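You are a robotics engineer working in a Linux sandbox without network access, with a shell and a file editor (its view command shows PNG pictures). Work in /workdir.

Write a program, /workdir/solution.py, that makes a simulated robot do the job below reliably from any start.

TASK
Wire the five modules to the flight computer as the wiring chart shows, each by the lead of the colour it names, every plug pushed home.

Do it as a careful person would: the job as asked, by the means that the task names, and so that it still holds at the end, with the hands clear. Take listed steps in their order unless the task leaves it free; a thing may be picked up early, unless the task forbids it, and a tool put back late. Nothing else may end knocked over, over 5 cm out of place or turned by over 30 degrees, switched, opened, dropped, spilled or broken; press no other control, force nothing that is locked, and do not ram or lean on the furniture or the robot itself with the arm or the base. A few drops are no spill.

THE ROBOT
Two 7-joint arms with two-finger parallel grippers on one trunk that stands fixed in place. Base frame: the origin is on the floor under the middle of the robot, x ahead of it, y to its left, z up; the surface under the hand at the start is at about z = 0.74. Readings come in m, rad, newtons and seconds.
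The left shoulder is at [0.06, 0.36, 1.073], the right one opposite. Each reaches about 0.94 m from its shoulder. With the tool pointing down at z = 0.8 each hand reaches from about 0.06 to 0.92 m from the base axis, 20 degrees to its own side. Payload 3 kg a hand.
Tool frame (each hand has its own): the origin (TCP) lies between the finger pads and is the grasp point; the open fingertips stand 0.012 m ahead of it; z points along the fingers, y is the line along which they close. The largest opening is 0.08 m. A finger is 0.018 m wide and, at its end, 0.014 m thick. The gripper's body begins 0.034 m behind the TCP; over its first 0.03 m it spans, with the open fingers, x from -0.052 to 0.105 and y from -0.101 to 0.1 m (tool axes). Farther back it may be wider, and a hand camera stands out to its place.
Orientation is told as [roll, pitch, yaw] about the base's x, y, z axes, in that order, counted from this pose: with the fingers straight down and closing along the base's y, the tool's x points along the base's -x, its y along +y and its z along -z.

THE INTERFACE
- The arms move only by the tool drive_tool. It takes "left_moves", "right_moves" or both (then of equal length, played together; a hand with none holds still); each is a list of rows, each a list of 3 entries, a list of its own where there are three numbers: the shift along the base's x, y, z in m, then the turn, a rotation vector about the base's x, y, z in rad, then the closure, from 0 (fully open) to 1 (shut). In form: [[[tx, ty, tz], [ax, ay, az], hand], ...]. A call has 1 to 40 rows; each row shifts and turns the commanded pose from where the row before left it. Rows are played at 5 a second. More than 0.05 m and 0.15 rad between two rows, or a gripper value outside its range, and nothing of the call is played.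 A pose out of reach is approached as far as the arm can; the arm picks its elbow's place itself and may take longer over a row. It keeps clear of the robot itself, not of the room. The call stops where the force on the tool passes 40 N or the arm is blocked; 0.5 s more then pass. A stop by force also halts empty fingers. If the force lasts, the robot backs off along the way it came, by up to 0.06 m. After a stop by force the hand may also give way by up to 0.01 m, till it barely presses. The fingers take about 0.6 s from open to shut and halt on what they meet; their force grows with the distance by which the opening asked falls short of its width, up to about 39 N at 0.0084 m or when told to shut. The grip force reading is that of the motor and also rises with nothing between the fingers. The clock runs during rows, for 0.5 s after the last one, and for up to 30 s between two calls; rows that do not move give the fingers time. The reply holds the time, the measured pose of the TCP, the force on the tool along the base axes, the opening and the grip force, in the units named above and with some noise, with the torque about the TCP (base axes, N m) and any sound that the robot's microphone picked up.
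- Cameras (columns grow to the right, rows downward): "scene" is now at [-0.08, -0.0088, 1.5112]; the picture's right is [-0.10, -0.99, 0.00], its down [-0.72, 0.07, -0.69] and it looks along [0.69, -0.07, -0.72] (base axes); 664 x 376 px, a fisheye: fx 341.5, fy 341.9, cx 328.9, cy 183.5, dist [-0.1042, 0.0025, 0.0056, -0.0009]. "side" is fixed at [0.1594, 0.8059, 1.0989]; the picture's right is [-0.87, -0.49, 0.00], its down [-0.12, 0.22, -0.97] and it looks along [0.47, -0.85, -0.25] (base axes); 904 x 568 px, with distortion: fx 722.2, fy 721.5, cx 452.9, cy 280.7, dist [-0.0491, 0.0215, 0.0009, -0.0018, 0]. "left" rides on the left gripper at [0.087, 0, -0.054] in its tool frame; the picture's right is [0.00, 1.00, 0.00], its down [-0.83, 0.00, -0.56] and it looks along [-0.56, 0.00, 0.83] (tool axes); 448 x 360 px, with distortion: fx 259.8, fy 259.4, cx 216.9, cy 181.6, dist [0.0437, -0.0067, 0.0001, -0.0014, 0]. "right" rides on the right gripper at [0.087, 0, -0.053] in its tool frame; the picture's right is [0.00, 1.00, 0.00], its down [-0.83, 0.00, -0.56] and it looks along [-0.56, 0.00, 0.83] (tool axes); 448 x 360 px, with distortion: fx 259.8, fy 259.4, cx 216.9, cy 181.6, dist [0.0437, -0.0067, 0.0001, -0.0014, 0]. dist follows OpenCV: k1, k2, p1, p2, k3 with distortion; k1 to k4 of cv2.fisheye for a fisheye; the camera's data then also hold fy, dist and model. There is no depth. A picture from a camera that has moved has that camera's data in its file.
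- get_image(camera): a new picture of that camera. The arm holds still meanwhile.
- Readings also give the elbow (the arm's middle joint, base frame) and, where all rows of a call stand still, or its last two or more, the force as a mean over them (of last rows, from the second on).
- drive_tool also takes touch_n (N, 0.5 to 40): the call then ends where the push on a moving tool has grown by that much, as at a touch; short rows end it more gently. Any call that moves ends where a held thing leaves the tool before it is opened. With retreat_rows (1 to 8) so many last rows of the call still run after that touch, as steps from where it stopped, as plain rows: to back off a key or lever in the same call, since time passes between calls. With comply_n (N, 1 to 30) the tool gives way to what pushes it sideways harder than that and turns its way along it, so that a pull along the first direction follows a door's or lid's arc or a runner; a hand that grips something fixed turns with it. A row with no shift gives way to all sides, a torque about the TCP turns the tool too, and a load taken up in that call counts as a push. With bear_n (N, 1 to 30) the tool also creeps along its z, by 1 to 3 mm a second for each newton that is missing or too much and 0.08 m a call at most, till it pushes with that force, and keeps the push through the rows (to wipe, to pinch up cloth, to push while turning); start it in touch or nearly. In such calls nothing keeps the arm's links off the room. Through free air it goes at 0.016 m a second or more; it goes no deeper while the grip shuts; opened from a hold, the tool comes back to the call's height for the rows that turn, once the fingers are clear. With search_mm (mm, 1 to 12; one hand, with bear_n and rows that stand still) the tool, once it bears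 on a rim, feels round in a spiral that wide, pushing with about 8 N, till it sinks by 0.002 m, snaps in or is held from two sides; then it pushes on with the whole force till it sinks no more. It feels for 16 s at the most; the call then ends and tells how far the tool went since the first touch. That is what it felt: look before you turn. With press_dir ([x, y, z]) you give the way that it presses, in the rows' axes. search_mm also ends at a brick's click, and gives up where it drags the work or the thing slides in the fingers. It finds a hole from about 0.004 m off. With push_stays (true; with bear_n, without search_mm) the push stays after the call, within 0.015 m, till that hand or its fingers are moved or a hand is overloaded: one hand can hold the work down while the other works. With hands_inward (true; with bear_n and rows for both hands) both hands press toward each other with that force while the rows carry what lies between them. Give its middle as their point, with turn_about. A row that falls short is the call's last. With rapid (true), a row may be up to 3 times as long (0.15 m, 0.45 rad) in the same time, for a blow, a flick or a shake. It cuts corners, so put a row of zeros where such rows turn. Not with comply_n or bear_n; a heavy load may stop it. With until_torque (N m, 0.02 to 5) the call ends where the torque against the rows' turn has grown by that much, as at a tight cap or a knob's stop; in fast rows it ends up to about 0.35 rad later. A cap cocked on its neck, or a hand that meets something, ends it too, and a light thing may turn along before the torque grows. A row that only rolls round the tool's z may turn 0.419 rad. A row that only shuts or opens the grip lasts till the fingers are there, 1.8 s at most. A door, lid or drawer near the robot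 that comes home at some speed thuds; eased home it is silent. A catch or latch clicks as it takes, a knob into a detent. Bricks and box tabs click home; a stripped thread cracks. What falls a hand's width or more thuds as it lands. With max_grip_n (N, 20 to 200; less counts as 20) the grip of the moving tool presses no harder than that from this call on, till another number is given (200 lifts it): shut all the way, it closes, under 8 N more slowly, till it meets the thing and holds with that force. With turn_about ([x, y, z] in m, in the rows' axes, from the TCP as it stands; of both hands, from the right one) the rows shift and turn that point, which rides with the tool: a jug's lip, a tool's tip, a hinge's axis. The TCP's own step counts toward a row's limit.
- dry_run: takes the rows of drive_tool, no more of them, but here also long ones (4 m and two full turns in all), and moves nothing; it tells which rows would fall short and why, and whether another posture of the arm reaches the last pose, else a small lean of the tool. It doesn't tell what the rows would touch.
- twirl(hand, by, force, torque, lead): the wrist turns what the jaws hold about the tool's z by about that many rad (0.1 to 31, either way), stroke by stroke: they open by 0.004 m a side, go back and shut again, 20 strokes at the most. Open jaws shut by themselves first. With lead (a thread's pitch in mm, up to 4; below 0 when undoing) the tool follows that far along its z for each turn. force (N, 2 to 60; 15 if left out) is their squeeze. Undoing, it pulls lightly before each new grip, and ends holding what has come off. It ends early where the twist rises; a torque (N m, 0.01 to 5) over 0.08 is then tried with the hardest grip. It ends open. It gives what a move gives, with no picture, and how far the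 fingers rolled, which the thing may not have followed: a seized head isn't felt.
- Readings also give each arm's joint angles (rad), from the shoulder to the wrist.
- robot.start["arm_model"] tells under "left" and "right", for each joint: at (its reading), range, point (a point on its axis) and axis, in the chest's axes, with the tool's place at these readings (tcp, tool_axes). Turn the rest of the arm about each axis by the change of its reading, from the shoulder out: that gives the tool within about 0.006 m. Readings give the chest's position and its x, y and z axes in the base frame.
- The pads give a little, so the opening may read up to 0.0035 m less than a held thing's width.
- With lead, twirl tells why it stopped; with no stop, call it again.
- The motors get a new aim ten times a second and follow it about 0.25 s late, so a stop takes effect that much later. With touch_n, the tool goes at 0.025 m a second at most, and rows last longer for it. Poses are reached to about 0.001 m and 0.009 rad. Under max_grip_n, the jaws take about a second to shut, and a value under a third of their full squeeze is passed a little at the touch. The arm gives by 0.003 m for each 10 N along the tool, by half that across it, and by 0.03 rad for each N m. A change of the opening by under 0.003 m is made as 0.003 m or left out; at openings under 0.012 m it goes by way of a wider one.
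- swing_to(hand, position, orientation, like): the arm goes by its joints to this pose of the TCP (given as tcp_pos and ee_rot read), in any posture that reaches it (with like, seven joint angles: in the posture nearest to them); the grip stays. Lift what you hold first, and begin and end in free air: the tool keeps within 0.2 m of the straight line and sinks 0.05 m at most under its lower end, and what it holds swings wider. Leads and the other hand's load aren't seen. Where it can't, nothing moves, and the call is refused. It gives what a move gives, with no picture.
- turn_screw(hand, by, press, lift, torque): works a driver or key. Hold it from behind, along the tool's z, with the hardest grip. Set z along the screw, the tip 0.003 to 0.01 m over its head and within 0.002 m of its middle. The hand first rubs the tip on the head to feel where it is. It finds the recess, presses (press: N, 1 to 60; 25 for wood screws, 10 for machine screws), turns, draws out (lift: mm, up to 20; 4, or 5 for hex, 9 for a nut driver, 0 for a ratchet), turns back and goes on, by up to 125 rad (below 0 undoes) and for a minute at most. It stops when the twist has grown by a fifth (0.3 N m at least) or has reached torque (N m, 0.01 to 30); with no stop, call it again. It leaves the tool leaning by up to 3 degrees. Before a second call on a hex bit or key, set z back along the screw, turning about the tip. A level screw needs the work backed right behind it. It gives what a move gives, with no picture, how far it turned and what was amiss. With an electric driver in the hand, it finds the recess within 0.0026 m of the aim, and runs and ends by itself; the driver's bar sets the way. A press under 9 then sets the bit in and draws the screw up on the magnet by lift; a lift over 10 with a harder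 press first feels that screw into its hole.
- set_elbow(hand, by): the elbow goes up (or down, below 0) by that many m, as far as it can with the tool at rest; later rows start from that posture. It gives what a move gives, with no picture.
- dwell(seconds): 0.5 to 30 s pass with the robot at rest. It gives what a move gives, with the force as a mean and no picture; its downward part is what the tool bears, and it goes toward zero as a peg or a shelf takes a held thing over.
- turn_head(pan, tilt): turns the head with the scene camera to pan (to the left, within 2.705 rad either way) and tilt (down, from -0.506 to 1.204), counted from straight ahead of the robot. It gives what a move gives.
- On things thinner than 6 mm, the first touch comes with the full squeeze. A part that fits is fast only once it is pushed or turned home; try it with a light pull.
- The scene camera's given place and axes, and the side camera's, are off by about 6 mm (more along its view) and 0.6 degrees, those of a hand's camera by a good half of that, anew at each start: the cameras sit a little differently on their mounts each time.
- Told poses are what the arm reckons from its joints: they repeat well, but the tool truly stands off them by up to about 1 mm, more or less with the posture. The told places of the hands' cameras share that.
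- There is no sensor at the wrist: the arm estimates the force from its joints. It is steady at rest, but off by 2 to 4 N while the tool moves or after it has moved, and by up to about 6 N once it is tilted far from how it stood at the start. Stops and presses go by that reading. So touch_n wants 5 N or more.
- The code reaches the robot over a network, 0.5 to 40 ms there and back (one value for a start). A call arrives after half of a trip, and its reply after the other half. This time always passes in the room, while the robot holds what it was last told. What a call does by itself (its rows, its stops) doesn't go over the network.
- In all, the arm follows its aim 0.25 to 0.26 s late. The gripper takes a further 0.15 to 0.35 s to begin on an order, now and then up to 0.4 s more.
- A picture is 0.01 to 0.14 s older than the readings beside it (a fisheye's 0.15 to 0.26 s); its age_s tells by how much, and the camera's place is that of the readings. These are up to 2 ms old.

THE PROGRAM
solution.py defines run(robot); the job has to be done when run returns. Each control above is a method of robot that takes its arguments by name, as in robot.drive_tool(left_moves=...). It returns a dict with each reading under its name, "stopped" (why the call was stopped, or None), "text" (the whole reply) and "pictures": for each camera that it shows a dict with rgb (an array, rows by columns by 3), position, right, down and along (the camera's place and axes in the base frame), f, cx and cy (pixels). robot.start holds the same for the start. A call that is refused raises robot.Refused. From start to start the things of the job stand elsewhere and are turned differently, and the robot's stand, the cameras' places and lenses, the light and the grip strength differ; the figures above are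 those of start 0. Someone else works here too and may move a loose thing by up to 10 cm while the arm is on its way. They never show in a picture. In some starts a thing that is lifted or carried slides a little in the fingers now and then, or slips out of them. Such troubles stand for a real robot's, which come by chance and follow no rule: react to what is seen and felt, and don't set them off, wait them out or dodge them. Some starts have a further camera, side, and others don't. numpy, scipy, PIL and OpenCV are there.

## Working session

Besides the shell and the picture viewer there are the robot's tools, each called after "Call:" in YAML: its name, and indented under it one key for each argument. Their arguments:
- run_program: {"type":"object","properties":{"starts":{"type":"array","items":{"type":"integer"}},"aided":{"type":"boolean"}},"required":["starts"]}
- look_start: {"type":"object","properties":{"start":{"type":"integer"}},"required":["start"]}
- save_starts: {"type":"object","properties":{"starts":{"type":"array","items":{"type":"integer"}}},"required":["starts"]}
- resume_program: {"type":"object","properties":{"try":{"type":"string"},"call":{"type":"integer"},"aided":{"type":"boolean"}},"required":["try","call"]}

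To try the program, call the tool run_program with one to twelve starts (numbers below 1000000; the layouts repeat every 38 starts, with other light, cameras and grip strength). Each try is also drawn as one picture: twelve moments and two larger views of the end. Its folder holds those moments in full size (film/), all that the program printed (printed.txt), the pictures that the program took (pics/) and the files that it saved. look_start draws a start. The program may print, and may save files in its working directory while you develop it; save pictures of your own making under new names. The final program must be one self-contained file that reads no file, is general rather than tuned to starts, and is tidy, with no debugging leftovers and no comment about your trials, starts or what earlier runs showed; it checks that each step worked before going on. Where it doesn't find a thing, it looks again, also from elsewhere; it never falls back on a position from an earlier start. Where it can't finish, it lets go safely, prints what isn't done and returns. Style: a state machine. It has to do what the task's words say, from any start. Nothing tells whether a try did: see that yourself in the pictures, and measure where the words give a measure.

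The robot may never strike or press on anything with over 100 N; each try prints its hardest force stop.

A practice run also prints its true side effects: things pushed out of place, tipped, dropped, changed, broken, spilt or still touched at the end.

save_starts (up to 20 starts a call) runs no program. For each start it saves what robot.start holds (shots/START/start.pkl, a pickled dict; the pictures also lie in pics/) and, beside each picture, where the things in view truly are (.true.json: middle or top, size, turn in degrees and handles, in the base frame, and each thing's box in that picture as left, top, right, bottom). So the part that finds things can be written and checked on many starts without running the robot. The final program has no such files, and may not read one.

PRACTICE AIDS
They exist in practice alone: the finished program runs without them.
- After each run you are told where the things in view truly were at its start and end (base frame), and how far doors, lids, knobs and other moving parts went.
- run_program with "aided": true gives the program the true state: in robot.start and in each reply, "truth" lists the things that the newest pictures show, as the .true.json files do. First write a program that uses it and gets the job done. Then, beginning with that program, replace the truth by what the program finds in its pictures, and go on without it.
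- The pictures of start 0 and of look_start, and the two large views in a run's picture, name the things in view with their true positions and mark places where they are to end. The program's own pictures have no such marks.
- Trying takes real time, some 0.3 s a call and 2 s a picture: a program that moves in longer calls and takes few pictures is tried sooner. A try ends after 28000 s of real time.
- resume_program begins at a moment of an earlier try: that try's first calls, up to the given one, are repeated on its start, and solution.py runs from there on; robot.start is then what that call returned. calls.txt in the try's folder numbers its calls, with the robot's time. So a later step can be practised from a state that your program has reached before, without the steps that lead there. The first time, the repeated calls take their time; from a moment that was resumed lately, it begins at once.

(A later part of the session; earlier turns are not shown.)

```bash
cd /workdir; cat src/e_job.py
```

```text
# ---------------------------------------------------------------- the job

CALIBRATION_VIEWS = (
    ((-0.09, 0, 0.09), (0, -0.35, 0.6)), ((-0.09, 0, 0.09), (0.4, -0.35, 0)),
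    ((-0.09, 0, 0.09), (0, -0.35, -0.6)), ((-0.09, 0, 0.09), (-0.4, -0.35, 0)),
    ((-0.075, -0.04, 0.056), (0, -0.35, 0)), ((-0.075, 0.04, 0.056), (0, -0.35, 0)),
    ((-0.05, 0, 0.126), (0, -0.1, 0)),
)
MOST_ERRANDS = 45
MOST_CHECKS = 12
MOST_TROUBLES = 60
PUSH = 27
LOOP_DEPTH = 0.2  # how far a lead hangs out from the units once both its plugs are in


@dataclass(eq=False)
class Socket:
    """A socket, with its place as each hand that has seen it reckons it, and how its plug fares."""
    name: str
    colour: str
    places: dict
    filled: bool = False
    tries: int = 0
    plug_place: np.ndarray = field(default_factory=lambda: np.zeros(3))
    misses: int = 0  # tries since the plug last moved
    failed_grips: list = field(default_factory=list)
    felt_on_side: bool = False

    @property
    def place(self):
        return np.mean(list(self.places.values()), 0)


class Job:
    """The state machine: each state is a method that returns the next one."""

    def __init__(self, robot):
        self.robot = robot
        self.hands = [Hand(robot, "left"), Hand(robot, "right")]
        self.hand = self.hands[0]
        self.units, self.sockets, self.loose, self.decoys = [], [], [], []
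        self.table = self.plug = self.socket = self.grip = self.clutter = None
        self.way_out = None  # the state that gets rid of a held plug
        self.parking = False
        self.errands = self.surveys = self.checks = self.troubles = 0

    def run(self):
        state = self.survey
        while state and self.troubles < MOST_TROUBLES + 3:
            try:
                state = state()
            except (Trouble, self.robot.Refused) as trouble:
                print(f"{state.__name__}: {trouble}")
                self.troubles += 1
                state = self.recover
        undone = [f"the {socket.colour} lead is not plugged into {socket.name}"
                  for socket in self.sockets if not socket.filled]
        if not self.sockets:
            undone = ["the sockets or the chart could not be made out, so nothing is wired"]
        print("Not done: " + "; ".join(undone) if undone else "All five modules are wired.")

    # -------- helpers

    @property
    def face(self):
        return self.units[0].face[0]

    def away(self, plug):
        """How far a plug lies before the units."""
        return self.face - plug.centre[0]

    def partner(self, socket):
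        """The socket for the other end of the lead."""
        return next(other for other in self.sockets if other.colour == socket.colour and other is not socket)

    def rest_pose(self, hand):
        if not self.units:
            return vec(0.38, 0.45 * hand.sign, 1.0), vec(0, 0, 0)
        return vec(self.face - 0.15, 0.42 * hand.sign, TABLE + 0.265), vec(0, 0.25, 0)

    def rest(self, hand):
        position, angles = self.rest_pose(hand)
        if np.linalg.norm(hand.position - position) > 0.01:
            hand.travel(position, angles, slack=0.06)
        hand.unwind()

    def use(self, hand):
        """Makes a hand the working one; the other keeps out of its way."""
        self.hand = hand
        self.rest(self.hands[hand is self.hands[0]])

    def hands_for(self, socket):
        """The hands that can push a plug into a socket."""
        hands = [hand for hand in self.hands if hand.side in socket.places]
        return ([hand for hand in hands if hand.reaches(socket.place + vec(-0.012, 0, HIGH_GRIP))]
                or [max(hands, key=lambda hand: hand.sign * socket.place[1])])

    # -------- states: finding the sockets and reading the chart

    def survey(self):
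        self.surveys += 1
        self.use(self.hands[0])
        x, y = ((0.5, 0), (0.44, 0.1), (0.54, -0.1))[self.surveys % 3 - 1]
        middle = find_port_row(self.hand.look_from(vec(x, y, 0.9), (0, -0.45, 0)))
        ports, readings, sightings = [{} for _ in range(PORT_COUNT)], [], []
        for hand in self.hands:
            self.use(hand)
            chart = hand.look_from(middle + vec(-0.1, -0.03, 0.255), (0, -0.68, 0))
            pictures = [hand.look_from(middle + shift, angles) for shift, angles in CALIBRATION_VIEWS]
            middle, yaw = calibrate(hand, pictures, middle)
            for port, place in zip(ports, port_places(middle, yaw)):
                port[hand.side] = place
            readings.append((chart, [read_label(pictures[-1], port[hand.side]) for port in ports]))
            for aside in (0.22, 0.35, 0.48):
                spot = middle + vec(0, aside * hand.sign, 0)
                picture = hand.look_from(spot + vec(-0.085, 0, 0.07), (0, -0.35, 0))
                sightings += [(score, place, hand) for score, place in find_sockets(picture, spot, 0.09, 0.002)]
        modules, module_labels = self.visit_modules(sightings)
        wiring = read_chart(readings, middle, module_labels)
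        self.units = [Unit(middle, 0.226, 0.076)]
        for colour, (module, port) in wiring.items():
            self.sockets += [Socket("the computer", colour, ports[port]),
                             Socket("its module", colour, modules[module])]
            self.units.append(Unit(self.sockets[-1].place, 0.058, 0.066))
        self.sockets.sort(key=lambda socket: socket.place[1])
        return self.look_over

    def visit_modules(self, sightings):
        """Looks closely at the five clearest sockets beside the computer; gives places and labels."""
        chosen = []
        for _, place, hand in sorted(sightings, key=lambda sighting: -sighting[0]):
            if all(abs(place[1] - other[1]) > 0.058 for other, _ in chosen):
                chosen.append((place, hand))
        if len(chosen) < MODULE_COUNT:
            raise Trouble("not all modules are in view")
        places, labels = [], []
        for place, hand in sorted(chosen[:MODULE_COUNT], key=lambda item: item[0][1]):
            self.use(hand)
            found = find_sockets(hand.look_from(place + vec(-0.065, 0, 0.056), (0, -0.35, 0)),
                                 place, 0.004, 0.003)
            if not found:
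                raise Trouble("a module's socket is not clear to see")
            places.append({hand.side: found[0][1]})
            labels.append(read_label(hand.look_from(place + vec(-0.05, 0, 0.126), (0, -0.1, 0)), place))
        return places, labels

    # -------- states: choosing a plug

    def look_over(self):
        """Maps the table and chooses the plug to deal with next."""
        popped = any("pop" in sound for hand in self.hands for sound in hand.heard)
        if popped or all(socket.filled for socket in self.sockets):
            return self.check_all
        self.errands += 1
        if self.errands > MOST_ERRANDS:
            return self.finish
        self.rest(self.hand)
        self.use(self.hand)
        pictures = [hand.look() for hand in self.hands]
        position, angles = self.rest_pose(self.hand)
        pictures.append(self.hand.look_from(position * (1, 0, 1), angles))
        self.table = TableMap([Sight(picture, self.units) for picture in pictures], self.units)
        errands = [errand for colour in LEADS for errand in self.errands_for(colour)]
        if not errands:
            return self.check_all
        self.loose = [plug for plug, _ in errands if plug.score > 0.5]
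        (self.plug, self.socket), self.parking = self.choose(errands)
        self.socket.tries += 1
        return self.inspect

    def errands_for(self, colour):
        """Pairs the loose plugs of a lead with its empty sockets, left with left."""
        sockets = [socket for socket in self.sockets if socket.colour == colour]
        empty = [socket for socket in sockets if not socket.filled]
        known = [socket.place for socket in sockets if socket.filled]
        known += [decoy.centre for decoy in self.decoys if decoy.colour == colour]
        plugs = [plug for plug in self.table.plugs(colour) if plug.score > 0.2 and all(
            np.linalg.norm(plug.centre[:2] - place[:2]) > 0.035 for place in known)][:len(empty)]
        plugs = [plug for plug in plugs if plug.score > 0.5] or plugs[:1]
        if len(plugs) == 1 and len(empty) == 2:
            return [(plugs[0], empty[int(plugs[0].heading > 0)])]
        return list(zip(sorted(plugs, key=lambda plug: plug.centre[1]), empty))

    def choose(self, errands):
        """The next errand (plug, socket), and whether the plug is only to be laid aside.

        Plugs that the units hem in are drawn out first. Then the nearest go in, but no lead is
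        closed to a loop over a loose plug: lifting that one would pull the lead out again.
        """
        def rank(errand):
            return errand[1].tries // 6 + (errand[0].score <= 0.5)

        def covers(errand):
            ends = errand[1].place[1], self.partner(errand[1]).place[1]
            return self.partner(errand[1]).filled and any(
                plug is not errand[0] and self.away(plug) < LOOP_DEPTH
                and min(ends) - 0.04 < plug.centre[1] < max(ends) + 0.04 for plug, _ in errands)

        lowest = min(map(rank, errands))
        errands = sorted((errand for errand in errands if rank(errand) == lowest),
                         key=lambda errand: self.away(errand[0]))
        for errand in reversed(errands):
            if not any(any(possible_grips(errand[0], self.units, hand)) for hand in self.hands):
                in_the_way = [(plug, socket) for plug, socket in errands
                              if self.away(errand[0]) < self.away(plug) < 0.1
                              and abs(plug.centre[1] - errand[0].centre[1]) < 0.045]
                return (in_the_way[-1], True) if in_the_way else (errand, False)
        errands.sort(key=lambda errand: errand[1] is not self.socket or self.parking)
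        near = [errand for errand in errands if self.away(errand[0]) < LOOP_DEPTH] or errands
        free = [errand for errand in near if not covers(errand)]
        return (free[0], False) if free else (near[0], True)

    def inspect(self):
        """Looks at the plug from three sides and decides how to take it."""
        plug, socket = self.plug, self.socket
        self.use(max(self.hands, key=lambda hand: (
            hand.reaches(plug.centre + vec(0, 0, HIGH_GRIP)),
            hand.reaches(plug.centre + vec(0, 0, HIGH_GRIP), plug.angles) and hand in self.hands_for(socket),
            hand.sign * (plug.centre[1] + socket.place[1]))))
        hand, over = self.hand, np.r_[plug.centre[:2], CRUISE_HEIGHT]
        yaws = hand.sign * np.linspace(-2, min(2, 1.85 + hand.sign * hand.bearing(over)), 3)
        sights = [Sight(hand.look_from(over, (0, 0, yaw)), self.units)
                  for yaw in sorted(yaws, reverse=bool(plug.heading < 0))]
        others = [other for other in self.loose if other is not plug
                  and np.linalg.norm(other.centre - plug.centre) < 0.06]
        self.plug = plug = fit_plug(sights, plug, socket.felt_on_side)
        if plug.score < 0.4:
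            self.decoys.append(plug)
            raise Trouble(f"the {plug.colour} plug is not where it seemed to be")
        others = [fit_plug(sights, other) for other in others]
        others += [Plug(other.colour, other.place - vec(BODY_LENGTH / 2, 0, 0), np.zeros(3))
                   for other in self.sockets if other.filled and self.away(plug) < 0.09]
        self.clutter = np.vstack([find_clutter(sights, plug)] + [other.top() for other in others])
        socket.misses, socket.felt_on_side = socket.misses + 1, False
        if np.linalg.norm(plug.centre - socket.plug_place) > 0.005:
            socket.plug_place, socket.misses, socket.failed_grips = plug.centre, 0, []
        return self.decide

    def decide(self):
        """Takes the plug if the fingers fit round it; what has left it unmoved is not repeated."""
        plug, misses = self.plug, self.socket.misses
        if not any(possible_grips(plug, self.units, self.hand)):
            return self.drag if misses % 2 else self.rake
        if plug.on_side and misses % 3 < 2 and not self.parking and self.tipping_starts():
            return self.tip_over
        self.grip = plan_grip(plug, self.units, self.hand, self.clutter, self.socket.failed_grips)
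        if self.grip is None or (self.grip.snag > 8 and misses % 2 == 0) or misses % 4 == 3:
            return self.drag
        self.socket.failed_grips.append(self.grip.along)
        return self.pick_up

    # -------- states: making a plug free to take

    def rake(self):
        """Draws a plug away from the units with the closed fingertips behind it."""
        hand, plug = self.hand, self.plug
        edge = max(plug.point(along, across)[0] for along in (-0.014, 0.004)
                   for across in (-plug.section[0] / 2, plug.section[0] / 2))
        position, angles = vec(edge + 0.008, plug.point(-0.008)[1], TABLE + 0.0205), vec(0, -0.3, 0)
        if not keeps_clear(self.units, position, angles, 0.0, 0.001):
            return self.drag
        hand.travel(position + vec(0, 0, 0.03), angles, 0.0)
        if not hand.move(position, step=0.005, touch_n=6):
            raise Trouble("the fingers do not get in behind the plug")
        hand.shift(min(self.away(plug) - 0.072, -0.025), 0, 0, step=0.005, touch_n=10)
        hand.shift(0.005, 0, 0.04)
        return self.look_over

    def drag(self):
        """Presses lightly on a plug's top and slides it off the units or out of the clutter."""
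        hand, plug = self.hand, self.plug
        way = vec(-1, 0, 0)
        if self.away(plug) > 0.07:
            way = turn((0, 0, plug.heading + (0, np.pi, 1, -1)[self.socket.tries % 4]))[:, 0]
            way[0] = min(way[0], 0) if self.away(plug) < 0.15 else max(way[0], 0)
        spot = plug.point(-0.003) - 0.005 * way + vec(0, 0, plug.section[1] / 2 + FINGER_REACH)
        spot[0] = min(spot[0], self.face - 0.012)
        pitch = 0 if keeps_clear(self.units, spot, (0, 0, 0), 0.0) else -0.3
        hand.travel(spot + vec(0, 0, 0.02), (0, pitch, 0), 0.0)
        if hand.shift(0, 0, -0.026, step=0.002, touch_n=5):
            raise Trouble("the fingers miss the plug")
        pressed = hand.position - vec(0, 0, 0.002)
        hand.follow([(pressed, None), (pressed + 0.045 * way, None)], step=0.004, touch_n=25)
        hand.shift(0, 0, 0.04)
        return self.look_over

    def tipping_starts(self):
        """The free poses beside a plug on its side from which to push it over, and the push's way."""
        plug, starts = self.plug, []
        angles = vec(0, 0, plug.heading % np.pi - np.pi / 2)
        for way in (turn(angles)[:, 0], -turn(angles)[:, 0]):
            start = plug.centre - way * (plug.section[0] / 2 + FINGER_WIDTH / 2 + 0.002)
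            start[2] = TABLE + FINGER_REACH + plug.section[1] - 0.004
            if all(self.hand.reaches(place, angles) and keeps_clear(self.units, place, angles, 0.0)
                   and snag(self.clutter, place, angles, 0.0) < 8 for place in (start, start + 0.025 * way)):
                starts.append((start, angles, way))
        return starts

    def tip_over(self):
        """Rolls a plug that lies on its side flat, by a push along a rising arc."""
        hand, starts = self.hand, self.tipping_starts()
        start, angles, way = starts[self.socket.tries % len(starts)]
        hand.travel(start + vec(0, 0, 0.03), angles, 0.0)
        if not hand.move(start, step=0.005, touch_n=6):
            raise Trouble("the fingers do not get in beside the plug")
        width, lever = self.plug.section[0], start[2] - FINGER_REACH - TABLE
        arc = np.linspace(0, 1.3, 13) - np.arctan2(width, lever)
        path = np.hypot(width, lever) * (np.outer(np.sin(arc), way)
                                         + np.outer(np.cos(np.minimum(arc, 0)), (0, 0, 1.4)))
        hand.follow([(start + 0.002 * way + point, None) for point in path - path[0]])
        hand.shift(0, 0, 0.04)
        return self.look_over

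    # -------- states: moving a plug

    def take(self, grip):
        """Brings the fingers down round the plug and shuts them."""
        hand = self.hand
        hand.travel(grip.position + turn(grip.angles) @ vec(0, 0, 0.03), grip.angles, grip.opening)
        if not hand.move(grip.position, step=0.005, touch_n=8):
            raise Trouble("the fingers meet something beside the plug")
        hand.move(grip.position, grip.angles)
        hand.grip(0.0)
        if hand.opening < 0.003:
            raise Trouble("the fingers shut on nothing")

    def pick_up(self):
        """Takes the plug and slides it out from under any cable that crosses it."""
        hand, plug, grip = self.hand, self.plug, self.grip
        self.take(grip)
        self.way_out = self.put_down
        along, aside, up = ((self.clutter - plug.centre) @ turn((0, *plug.angles[1:]))).T
        over = along[(abs(aside) < 0.004) & (up > 0.003) & (along < 0.028)]
        if len(over) > 4:
            way = (plug.point(0.04) - plug.centre) * (1 if over.mean() < grip.along else -1)
            hand.shift(way[0] if self.away(plug) > 0.15 else min(way[0], 0), way[1], 0.002,
                       step=0.005, touch_n=10)
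        excess = hand.opening - plug.kind.width
        self.socket.felt_on_side = grip.square and excess < -0.0014
        sound = grip.square and grip.snag < 4 and -0.0014 <= excess < 0.001
        if sound and not self.parking and hand in self.hands_for(self.socket):
            return self.bring_near
        return self.put_down

    def carry(self, position, angles):
        """Takes the held plug gently over the other leads to a place above the table."""
        hand = self.hand
        poses = [(np.r_[hand.position[:2], CARRY_HEIGHT], None), (np.r_[position[:2], CARRY_HEIGHT], angles)]
        if not hand.follow(poses, step=0.005, touch_n=10) or hand.opening < 0.003:
            raise Trouble("the plug was held back or slipped out")

    def bring_near(self):
        """Carries the plug to a place before its socket and checks its colour."""
        hand = self.hand
        self.carry(self.socket.places[hand.side] - vec(0.085, 0, 0), (0, 0, 0))
        axes = turn(hand.angles)
        seen = colour_at(Sight(hand.look(), []), hand.position + axes @ self.grip.offset, axes)
        if (seen or "white") != self.plug.colour:
            raise Trouble(f"the plug in the fingers is not {self.plug.colour}")
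        return self.push_home

    def push_home(self):
        """Sets the nose into the socket, feeling for it if need be, and pushes till it snaps."""
        hand, nose = self.hand, self.plug.kind.nose[0]
        home = self.socket.places[hand.side] + vec(-BODY_LENGTH / 2, 0, 0.001) - self.grip.offset
        before = home - vec(nose + 0.006, 0, 0)
        poses = [(before + vec(0, 0, 0.02), (0, 0, 0)), (before, None)]
        if not hand.follow(poses, step=0.005, touch_n=10):
            raise Trouble("something is in the way before the socket")
        hand.move(before, (0, 0, 0))
        sounds = len(hand.heard)

        def snapped():
            return any("snap" in sound for sound in hand.heard[sounds:])

        def entered():
            return hand.position[0] - home[0] + nose

        hand.move(home + vec(0.01, 0, 0), step=0.002, touch_n=10)
        for _ in range(2):
            if not snapped() and -0.002 < entered() < 0.003:
                hand.follow([], settle=5, bear_n=14, search_mm=4, press_dir=[1, 0, 0])
            if entered() > 0.002 and hand.opening > 0.003:
                hand.shift(0.012, 0, 0, step=0.002, touch_n=PUSH)
            if snapped():
                self.socket.filled = True
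                self.let_go()
                return self.look_over
        hand.move(before - vec(0.02, 0, 0), step=0.005, touch_n=30)
        raise Trouble(f"the {self.plug.colour} plug did not go home")

    def let_go(self):
        hand = self.hand
        self.way_out = None
        hand.grip(min(hand.opening + 0.007, FULL_OPENING))
        hand.move(hand.position + turn(hand.angles) @ vec(0, 0, 0.035), step=0.01)

    def free_spot(self):
        """A free place of the table from which the plug can be taken squarely."""
        hand, socket, partner = self.hand, self.socket, self.partner(self.socket)
        points = self.table.points[::4, ::4].reshape(-1, 3)
        away = self.face - points[:, 0]
        wish = vec(self.face - 0.14, 0.7 * hand.position[1] + 0.3 * socket.place[1], points[0, 2])
        cost = np.linalg.norm(points - wish, axis=1)
        cost -= 6 * np.minimum(self.table.room(socket.colour)[::4, ::4].ravel(), 0.028)
        cost += (away < (LOOP_DEPTH + 0.015 if self.parking else 0.12)) | (away > 0.275)
        cost += partner.filled * (np.linalg.norm(points - partner.place, axis=1) > LEAD_LENGTH - 0.02)
        for plug in self.loose:
            if np.linalg.norm(plug.centre - self.plug.centre) > 0.012:
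                cost += 0.3 * (np.linalg.norm(points - plug.centre, axis=1) < 0.055)
        return next(points[index] for index in np.argsort(cost)
                    if hand.reaches(points[index] + vec(0.025, 0, 0))
                    and any(taker.reaches(points[index] + vec(0.025, 0, 0)) for taker in self.hands_for(socket)))

    def put_down(self):
        """Lays the held plug where it can be taken anew."""
        self.way_out = self.set_down
        heading = np.clip(self.plug.heading, -1.3, 1.3)
        angles = vec(0, self.grip.tilt, wrap(self.grip.angles[2] + heading - self.plug.heading))
        self.carry(self.free_spot() - turn(angles) @ self.grip.offset, angles)
        return self.set_down

    def set_down(self):
        """Lowers the held plug to the table and lets go."""
        hand, self.way_out = self.hand, None
        height = TABLE + self.plug.section[1] / 2 - (turn(hand.angles) @ self.grip.offset)[2]
        for _ in range(2):
            if hand.move(np.r_[hand.position[:2], height], step=0.005, touch_n=7):
                break
        self.let_go()
        return self.look_over

    # -------- states: troubles, checks and the end

    def recover(self):
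        """After any trouble: lays down what is held, lifts the hand and looks again."""
        if self.way_out and self.hand.opening > 0.003:
            return self.way_out
        self.let_go()
        if self.troubles >= MOST_TROUBLES or (not self.sockets and self.surveys > 5):
            return self.finish
        return self.look_over if self.sockets else self.survey

    def check_all(self):
        """Looks at every socket; a plug that stands off is pushed again, a missing one sought."""
        self.checks += 1
        self.decoys = []
        for hand in self.hands:
            hand.heard = []
        for socket in self.sockets:
            self.use(max(self.hands_for(socket), key=lambda hand: hand.sign * socket.place[1]))
            hand, place = self.hand, socket.places[self.hand.side]
            side = hand.sign * (1 if self.checks % 2 else -1)
            picture = hand.look_from(vec(place[0] - 0.03, place[1] + 0.05 * side, CRUISE_HEIGHT + 0.01),
                                     (0, 0, side * np.pi / 2))
            gap, score = fit_seated_plug(Sight(picture, []), socket.colour, place)
            socket.filled = score > 0.3 and gap < 0.0022
            if score > 0.3 and not socket.filled and self.checks < MOST_CHECKS:
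                self.socket = socket
                self.plug = Plug(socket.colour, place - vec(BODY_LENGTH / 2 + gap, 0, 0), np.zeros(3))
                return self.push_again
        done = all(socket.filled for socket in self.sockets)
        return self.finish if done or self.checks >= MOST_CHECKS else self.look_over

    def push_again(self):
        """Takes a plug that sits in its socket but is not home, and pushes it."""
        offset = vec(0.0015, 0, -HIGH_GRIP)
        self.take(Grip(self.plug.centre - offset, np.zeros(3), self.plug.kind.width + 0.01, offset))
        self.hand.shift(0.015, 0, 0, step=0.002, touch_n=PUSH)
        self.let_go()
        return self.check_all

    def finish(self):
        for hand in self.hands:
            self.rest(hand)


def run(robot):
    Job(robot).run()
```

```bash
cd /workdir; cat src/a_base.py src/d_grip.py
```

```text
"""Wires five modules to the flight computer as the wiring chart shows.

The robot finds the sockets, reads the chart and the labels, and then works through a state
machine: look, choose a plug, free it if need be, pick it up, push it home, check.
All lengths are in metres, in the base frame; orientations are (roll, pitch, yaw).
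"""
import functools
import itertools
from dataclasses import dataclass, field

import cv2
import numpy as np
from scipy.optimize import least_squares
from scipy.spatial.transform import Rotation

# ---------------------------------------------------------------- the work and the hand

TABLE = 0.74
SOCKET_HEIGHT = TABLE + 0.0335
UNIT_TOP = TABLE + 0.052
PORT_PITCH = 0.044
PORT_COUNT = 5
SOCKET_SHAPES = ((0.013, 0.0055), (0.015, 0.0058), (0.0125, 0.009), (0.006, 0.006))
MODULE_COUNT = 5
BODY_LENGTH = 0.028
LEAD_LENGTH = 0.44

FULL_OPENING = 0.08
FINGER_REACH = 0.0123
FINGER_WIDTH = 0.018
FINGER_THICKNESS = 0.014
HIGH_GRIP = 0.0115
DEEP_GRIP = 0.0085
CARRY_HEIGHT = TABLE + 0.075
CRUISE_HEIGHT = TABLE + 0.125


@dataclass(frozen=True)
class Kind:
    """A lead: hue (degrees) and depth of its colour, its plugs' body and nose."""
    hue: float
    chroma: float
    width: float
    height: float
    nose: tuple


LEADS = {
    "white": Kind(0, 0.0, 0.021, 0.013, (0.009, 0.014, 0.005)),
    "green": Kind(169, 0.45, 0.017, 0.012, (0.009, 0.012, 0.0045)),
    "yellow": Kind(83, 0.95, 0.017, 0.012, (0.009, 0.012, 0.0045)),
    "blue": Kind(-112, 0.6, 0.016, 0.015, (0.012, 0.0117, 0.008)),
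    "red": Kind(33, 0.75, 0.013, 0.013, (0.010, 0.0055, 0.0055)),
}


class Trouble(Exception):
    """A step did not work."""


def vec(*numbers):
    return np.array(numbers, float)


def wrap(angle):
    return (angle + np.pi) % (2 * np.pi) - np.pi


def turn(angles):
    """Rotation matrix of (roll, pitch, yaw)."""
    return Rotation.from_euler("xyz", angles).as_matrix()


def grid(corner, across, down, columns, rows):
    """Points of a plane, as an array of rows by columns by 3."""
    return (np.asarray(corner) + np.arange(columns)[None, :, None] * np.asarray(across)
            + np.arange(rows)[:, None, None] * np.asarray(down))


def tint(logs, kind):
    """How much of a lead's colour there is in log-RGB values; about 1 on the lead itself."""
    red_green = logs @ np.float32([1, -1, 0]) / 2 ** 0.5
    yellow_blue = logs @ np.float32([1, 1, -2]) / 6 ** 0.5
    cos, sin = np.cos(np.radians(kind.hue)), np.sin(np.radians(kind.hue))
    along, aside = red_green * cos + yellow_blue * sin, yellow_blue * cos - red_green * sin
    return np.clip((along - 1.2 * abs(aside)) / kind.chroma, 0, 1).astype(np.float32)


# ---------------------------------------------------------------- cameras and arms

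class Picture:
    """A hand camera's picture; `mount` corrects its told place (shift and turn, camera axes)."""

    def __init__(self, data, mount):
        self.rgb = data["rgb"]
        self.logs = np.log(self.rgb.astype(np.float32) + 12)
        self.told_place = np.array(data["position"], float)
        left, _, right = np.linalg.svd([data["right"], data["down"], data["along"]])
        self.told_axes = left @ right
        self.focus = vec(data["f"], data["fy"])
        self.middle = vec(data["cx"], data["cy"])
        self.distortion = np.array(data["dist"], float)
        self.correct(mount)
        height, width = self.rgb.shape[:2]
        self.clear = np.ones((height, width), np.float32)
        self.clear[int(0.7 * height):, :int(self.middle[0] - 0.2 * width)] = 0
        self.clear[int(0.7 * height):, int(self.middle[0] + 0.2 * width):] = 0

    def correct(self, mount):
        self.place = self.told_place + mount[:3] @ self.told_axes
        self.axes = Rotation.from_rotvec(mount[3:]).as_matrix().T @ self.told_axes

    def project(self, points):
        local = (points - self.place) @ self.axes.T
        depth = np.maximum(local[..., 2], 1e-3)
        x, y = local[..., 0] / depth, local[..., 1] / depth
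        k1, k2, p1, p2, k3 = self.distortion
        r2 = np.minimum(x * x + y * y, 3.0)
        gain = 1 + r2 * (k1 + r2 * (k2 + r2 * k3))
        u = x * gain + 2 * p1 * x * y + p2 * (r2 + 2 * x * x)
        v = y * gain + p1 * (r2 + 2 * y * y) + 2 * p2 * x * y
        return np.stack([u, v], -1) * self.focus + self.middle

    def sample(self, points, layer):
        """A layer made from the picture, as it falls on a grid of points."""
        pixels = self.project(points).astype(np.float32)
        return cv2.remap(layer, pixels[..., 0], pixels[..., 1], cv2.INTER_LINEAR)

    def log_grey(self, points):
        pixels = self.project(points).astype(np.float32)
        grey = self.rgb.astype(np.float32).mean(2)
        grey = cv2.remap(grey, pixels[..., 0], pixels[..., 1], cv2.INTER_CUBIC,
                         borderMode=cv2.BORDER_REPLICATE)
        return np.log(np.maximum(grey, 0) + 12)

    def shows(self, points, margin=8):
        """Whether points lie in the picture, clear of its rim and of the open fingers."""
        pixels = self.project(points)
        u, v = pixels[..., 0], pixels[..., 1]
        height, width = self.rgb.shape[:2]
        lowest = np.where(abs(u - self.middle[0]) < 0.2 * width - margin, height, 0.7 * height)
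        return (u > margin) & (u < width - margin) & (v > margin) & (v < lowest - margin)


class Hand:
    """One arm. Moves start from the measured pose, so errors do not add up."""

    def __init__(self, robot, side):
        self.robot, self.side = robot, side
        self.sign = 1 if side == "left" else -1
        self.mount = np.zeros(6)
        self.closure = 0.0
        self.heard = []
        self.read(robot.start)
        self.first_joints = self.joints

    def read(self, reply):
        self.position = np.array(reply[self.side + "_tcp_pos"], float)
        self.angles = np.array(reply[self.side + "_ee_rot"], float)
        self.joints = list(reply[self.side + "_joint angles"])
        self.opening = reply[self.side + "_opening"]
        self.heard += [line for line in reply["text"].splitlines() if line.startswith("heard")]

    def rows(self, poses, step):
        """Rows that lead through poses (position, angles); None keeps the one before."""
        rows, position, angles = [], self.position, self.angles
        for goal, goal_angles in poses:
            goal = position if goal is None else np.asarray(goal, float)
            goal_angles = angles if goal_angles is None else np.asarray(goal_angles, float)
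            count = int(max(1, np.ceil(np.linalg.norm(goal - position) / step),
                            np.ceil(np.linalg.norm(goal_angles - angles) / 0.13)))
            turns = Rotation.from_euler("xyz", np.linspace(angles, goal_angles, count + 1))
            for spin in (turns[1:] * turns[:-1].inv()).as_rotvec():
                rows.append([((goal - position) / count).tolist(), spin.tolist(), self.closure])
            position, angles = goal, goal_angles
        return rows

    def play(self, rows, **options):
        """Plays rows; tells whether they ran to their end."""
        for first in range(0, len(rows), 40):
            moves = {self.side + "_moves": rows[first:first + 40]}
            reply = self.robot.drive_tool(**moves, **options)
            self.read(reply)
            if reply["stopped"]:
                return False
        return True

    def follow(self, poses, opening=None, step=0.045, settle=0, **options):
        if opening is not None:
            self.closure = 1 - opening / FULL_OPENING
        still = [[[0, 0, 0], [0, 0, 0], self.closure]] * settle
        return self.play(self.rows(poses, step) + still, **options)

    def move(self, position=None, angles=None, **options):
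        return self.follow([(position, angles)], **options)

    def shift(self, x, y, z, **options):
        return self.move(self.position + vec(x, y, z), **options)

    def grip(self, opening):
        self.closure = 1 - opening / FULL_OPENING
        self.play([[[0, 0, 0], [0, 0, 0], self.closure]] * 3)

    def travel(self, position, angles, opening=FULL_OPENING, slack=0.004):
        """Goes to a pose by way of a height that clears the units."""
        if self.position[2] < CRUISE_HEIGHT - 0.03:
            self.move(np.r_[self.position[:2], CRUISE_HEIGHT])
        over = np.r_[position[:2], max(position[2], CRUISE_HEIGHT)]
        poses = [(over, angles)] + [(position, None)] * int(position[2] < over[2])
        if not self.follow(poses, opening, settle=3):
            raise Trouble(f"the {self.side} hand was stopped on its way")
        if np.linalg.norm(self.position - position) > slack:
            raise Trouble(f"the {self.side} hand falls short of its goal")

    def unwind(self):
        """Wide turns of the hand wind the arm up; this gives it its first posture back."""
        if abs(self.joints[0] - self.first_joints[0]) > 0.4:
            self.read(self.robot.swing_to(hand=self.side, position=self.position.tolist(),
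                                          orientation=self.angles.tolist(), like=self.first_joints))

    def bearing(self, position):
        """The direction from the shoulder to a place."""
        return np.arctan2(position[1] - 0.36 * self.sign, position[0] - 0.06)

    def reaches(self, position, angles=(0, 0, 0)):
        wrist = position + turn(angles) @ vec(0, 0, 0.21)
        twist = self.sign * (angles[2] - self.bearing(position))
        return (np.linalg.norm(wrist - vec(0.06, 0.36 * self.sign, 1.073)) < 0.808
                and -3.4 < twist < 2.45 and abs(angles[2]) < 3.05)

    def look(self):
        data = self.robot.get_image(camera=self.side)["pictures"][self.side]
        return Picture(data, self.mount)

    def look_from(self, position, angles):
        self.travel(position, angles, slack=0.06)
        return self.look()


# ---------------------------------------------------------------- planning a grip

MIDDLE_GRIPS = (-0.0015, -0.005, 0.002)
END_GRIPS = (0.01, 0.016, 0.02, -0.012, -0.02)


@dataclass
class Grip:
    """A pose of the hand round a plug. Only a square grip is fit to push the plug home."""
    position: np.ndarray
    angles: np.ndarray
    opening: float
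    offset: np.ndarray  # the plug's middle, in the hand's axes
    along: float = 0.0  # how far ahead of its middle the plug is held
    tilt: float = 0.0  # the hand's pitch against the plug
    depth: float = HIGH_GRIP
    square: bool = True
    snag: float = 0.0
    cost: float = 0.0


@functools.lru_cache(maxsize=None)
def hand_outline(opening):
    """Points on the underside of the hand, from the TCP: x ahead, y to the left, z up."""
    body = itertools.product((-0.027, 0, 0.027), np.linspace(-0.101, 0.101, 41), (0.034,))
    box = itertools.product((0.04, 0.055), (-0.03, 0, 0.03), (0.042,))
    camera = itertools.product((-0.113, -0.094, -0.075), (-0.03, 0, 0.03), (0.046,))
    fingers = [(x, side * (opening / 2 + FINGER_THICKNESS + 0.28 * (z + FINGER_REACH)), z)
               for x in (-FINGER_WIDTH / 2, FINGER_WIDTH / 2) for side in (-1, 1)
               for z in np.linspace(-FINGER_REACH, 0.034, 6)]
    return np.array([*body, *box, *camera, *fingers])


def keeps_clear(units, position, angles, opening, margin=0.002):
    """Whether the hand stays off the table and the units."""
    points = position + hand_outline(opening) @ turn(angles).T
    near = [unit for unit in units if np.linalg.norm(unit.face - position) < 0.15 + unit.width / 2]
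    return points[:, 2].min() > TABLE + 0.001 and all(
        np.all(points[:, 2] > unit.height(points, margin) + margin) for unit in near)


def snag(clutter, position, angles, opening):
    """How much of the clutter the fingers would press on or pinch, roughly in mm of cable."""
    x, y, z = ((clutter - position) @ turn(angles)).T
    inside = (np.clip((FINGER_WIDTH / 2 + 0.003 - abs(x)) / 0.002, 0, 1)
              * np.clip((opening / 2 + FINGER_THICKNESS + 0.002 - abs(y)) / 0.006, 0, 1))
    return np.sum(inside * np.clip((z + FINGER_REACH + 0.0005) / 0.004, 0, 1)) / 2


def possible_grips(plug, units, hand, alongs=MIDDLE_GRIPS + END_GRIPS):
    """The grips on a plug that the hand reaches without touching the table or a unit."""
    width, height = plug.section
    pitch = plug.angles[1] if abs(plug.angles[1]) > 0.07 else 0.0
    for along, lean, tilt, depth, gap in itertools.product(
            alongs, (0, 0.09, -0.09, 0.17, -0.17), (0, 0.3, -0.3), (DEEP_GRIP, HIGH_GRIP), (0.005, 0.003)):
        if depth == DEEP_GRIP and (lean or tilt):
            continue
        centre = plug.centre.copy()
        lying = TABLE + height / 2 + abs(np.sin(lean)) * width / 2 + abs(np.sin(pitch)) * BODY_LENGTH / 2
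        centre[2] = lying if centre[2] < lying + 0.0015 else centre[2]
        spot = centre + turn((0, pitch, plug.heading)) @ vec(along, 0, 0)
        for backward in (False, True):
            angles = vec(lean, tilt + (-pitch if backward else pitch), wrap(plug.heading + np.pi * backward))
            position = spot + turn(angles) @ vec(0, 0, depth)
            if hand.reaches(position, angles) and keeps_clear(units, position, angles, width + 2 * gap):
                square = along in MIDDLE_GRIPS and not (lean or tilt or backward or plug.on_side)
                cost = (2.5 * (not square) + 12 * abs(lean) + 5 * abs(tilt) + 2 * backward + 0.5 * (gap < 0.004)
                        + 150 * abs(along - MIDDLE_GRIPS[0]) + 0.7 * (depth == HIGH_GRIP))
                yield Grip(position, angles, width + 2 * gap, (centre - position) @ turn(angles),
                           along, tilt, depth, square, cost=cost)


def plan_grip(plug, units, hand, clutter, failed):
    """The best grip on a plug among clutter, away from the places where one has failed, or None."""
    alongs = [along for along in MIDDLE_GRIPS + END_GRIPS
              if all(abs(along - other) > 0.007 for other in failed)]
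    grips = list(possible_grips(plug, units, hand, alongs))
    for grip in grips:
        doubt = vec(0, 0, HIGH_GRIP - grip.depth)
        grip.snag = snag(clutter, grip.position - doubt, grip.angles, grip.opening)
    return min(grips, key=lambda grip: grip.cost + 1.5 * grip.snag, default=None)
```

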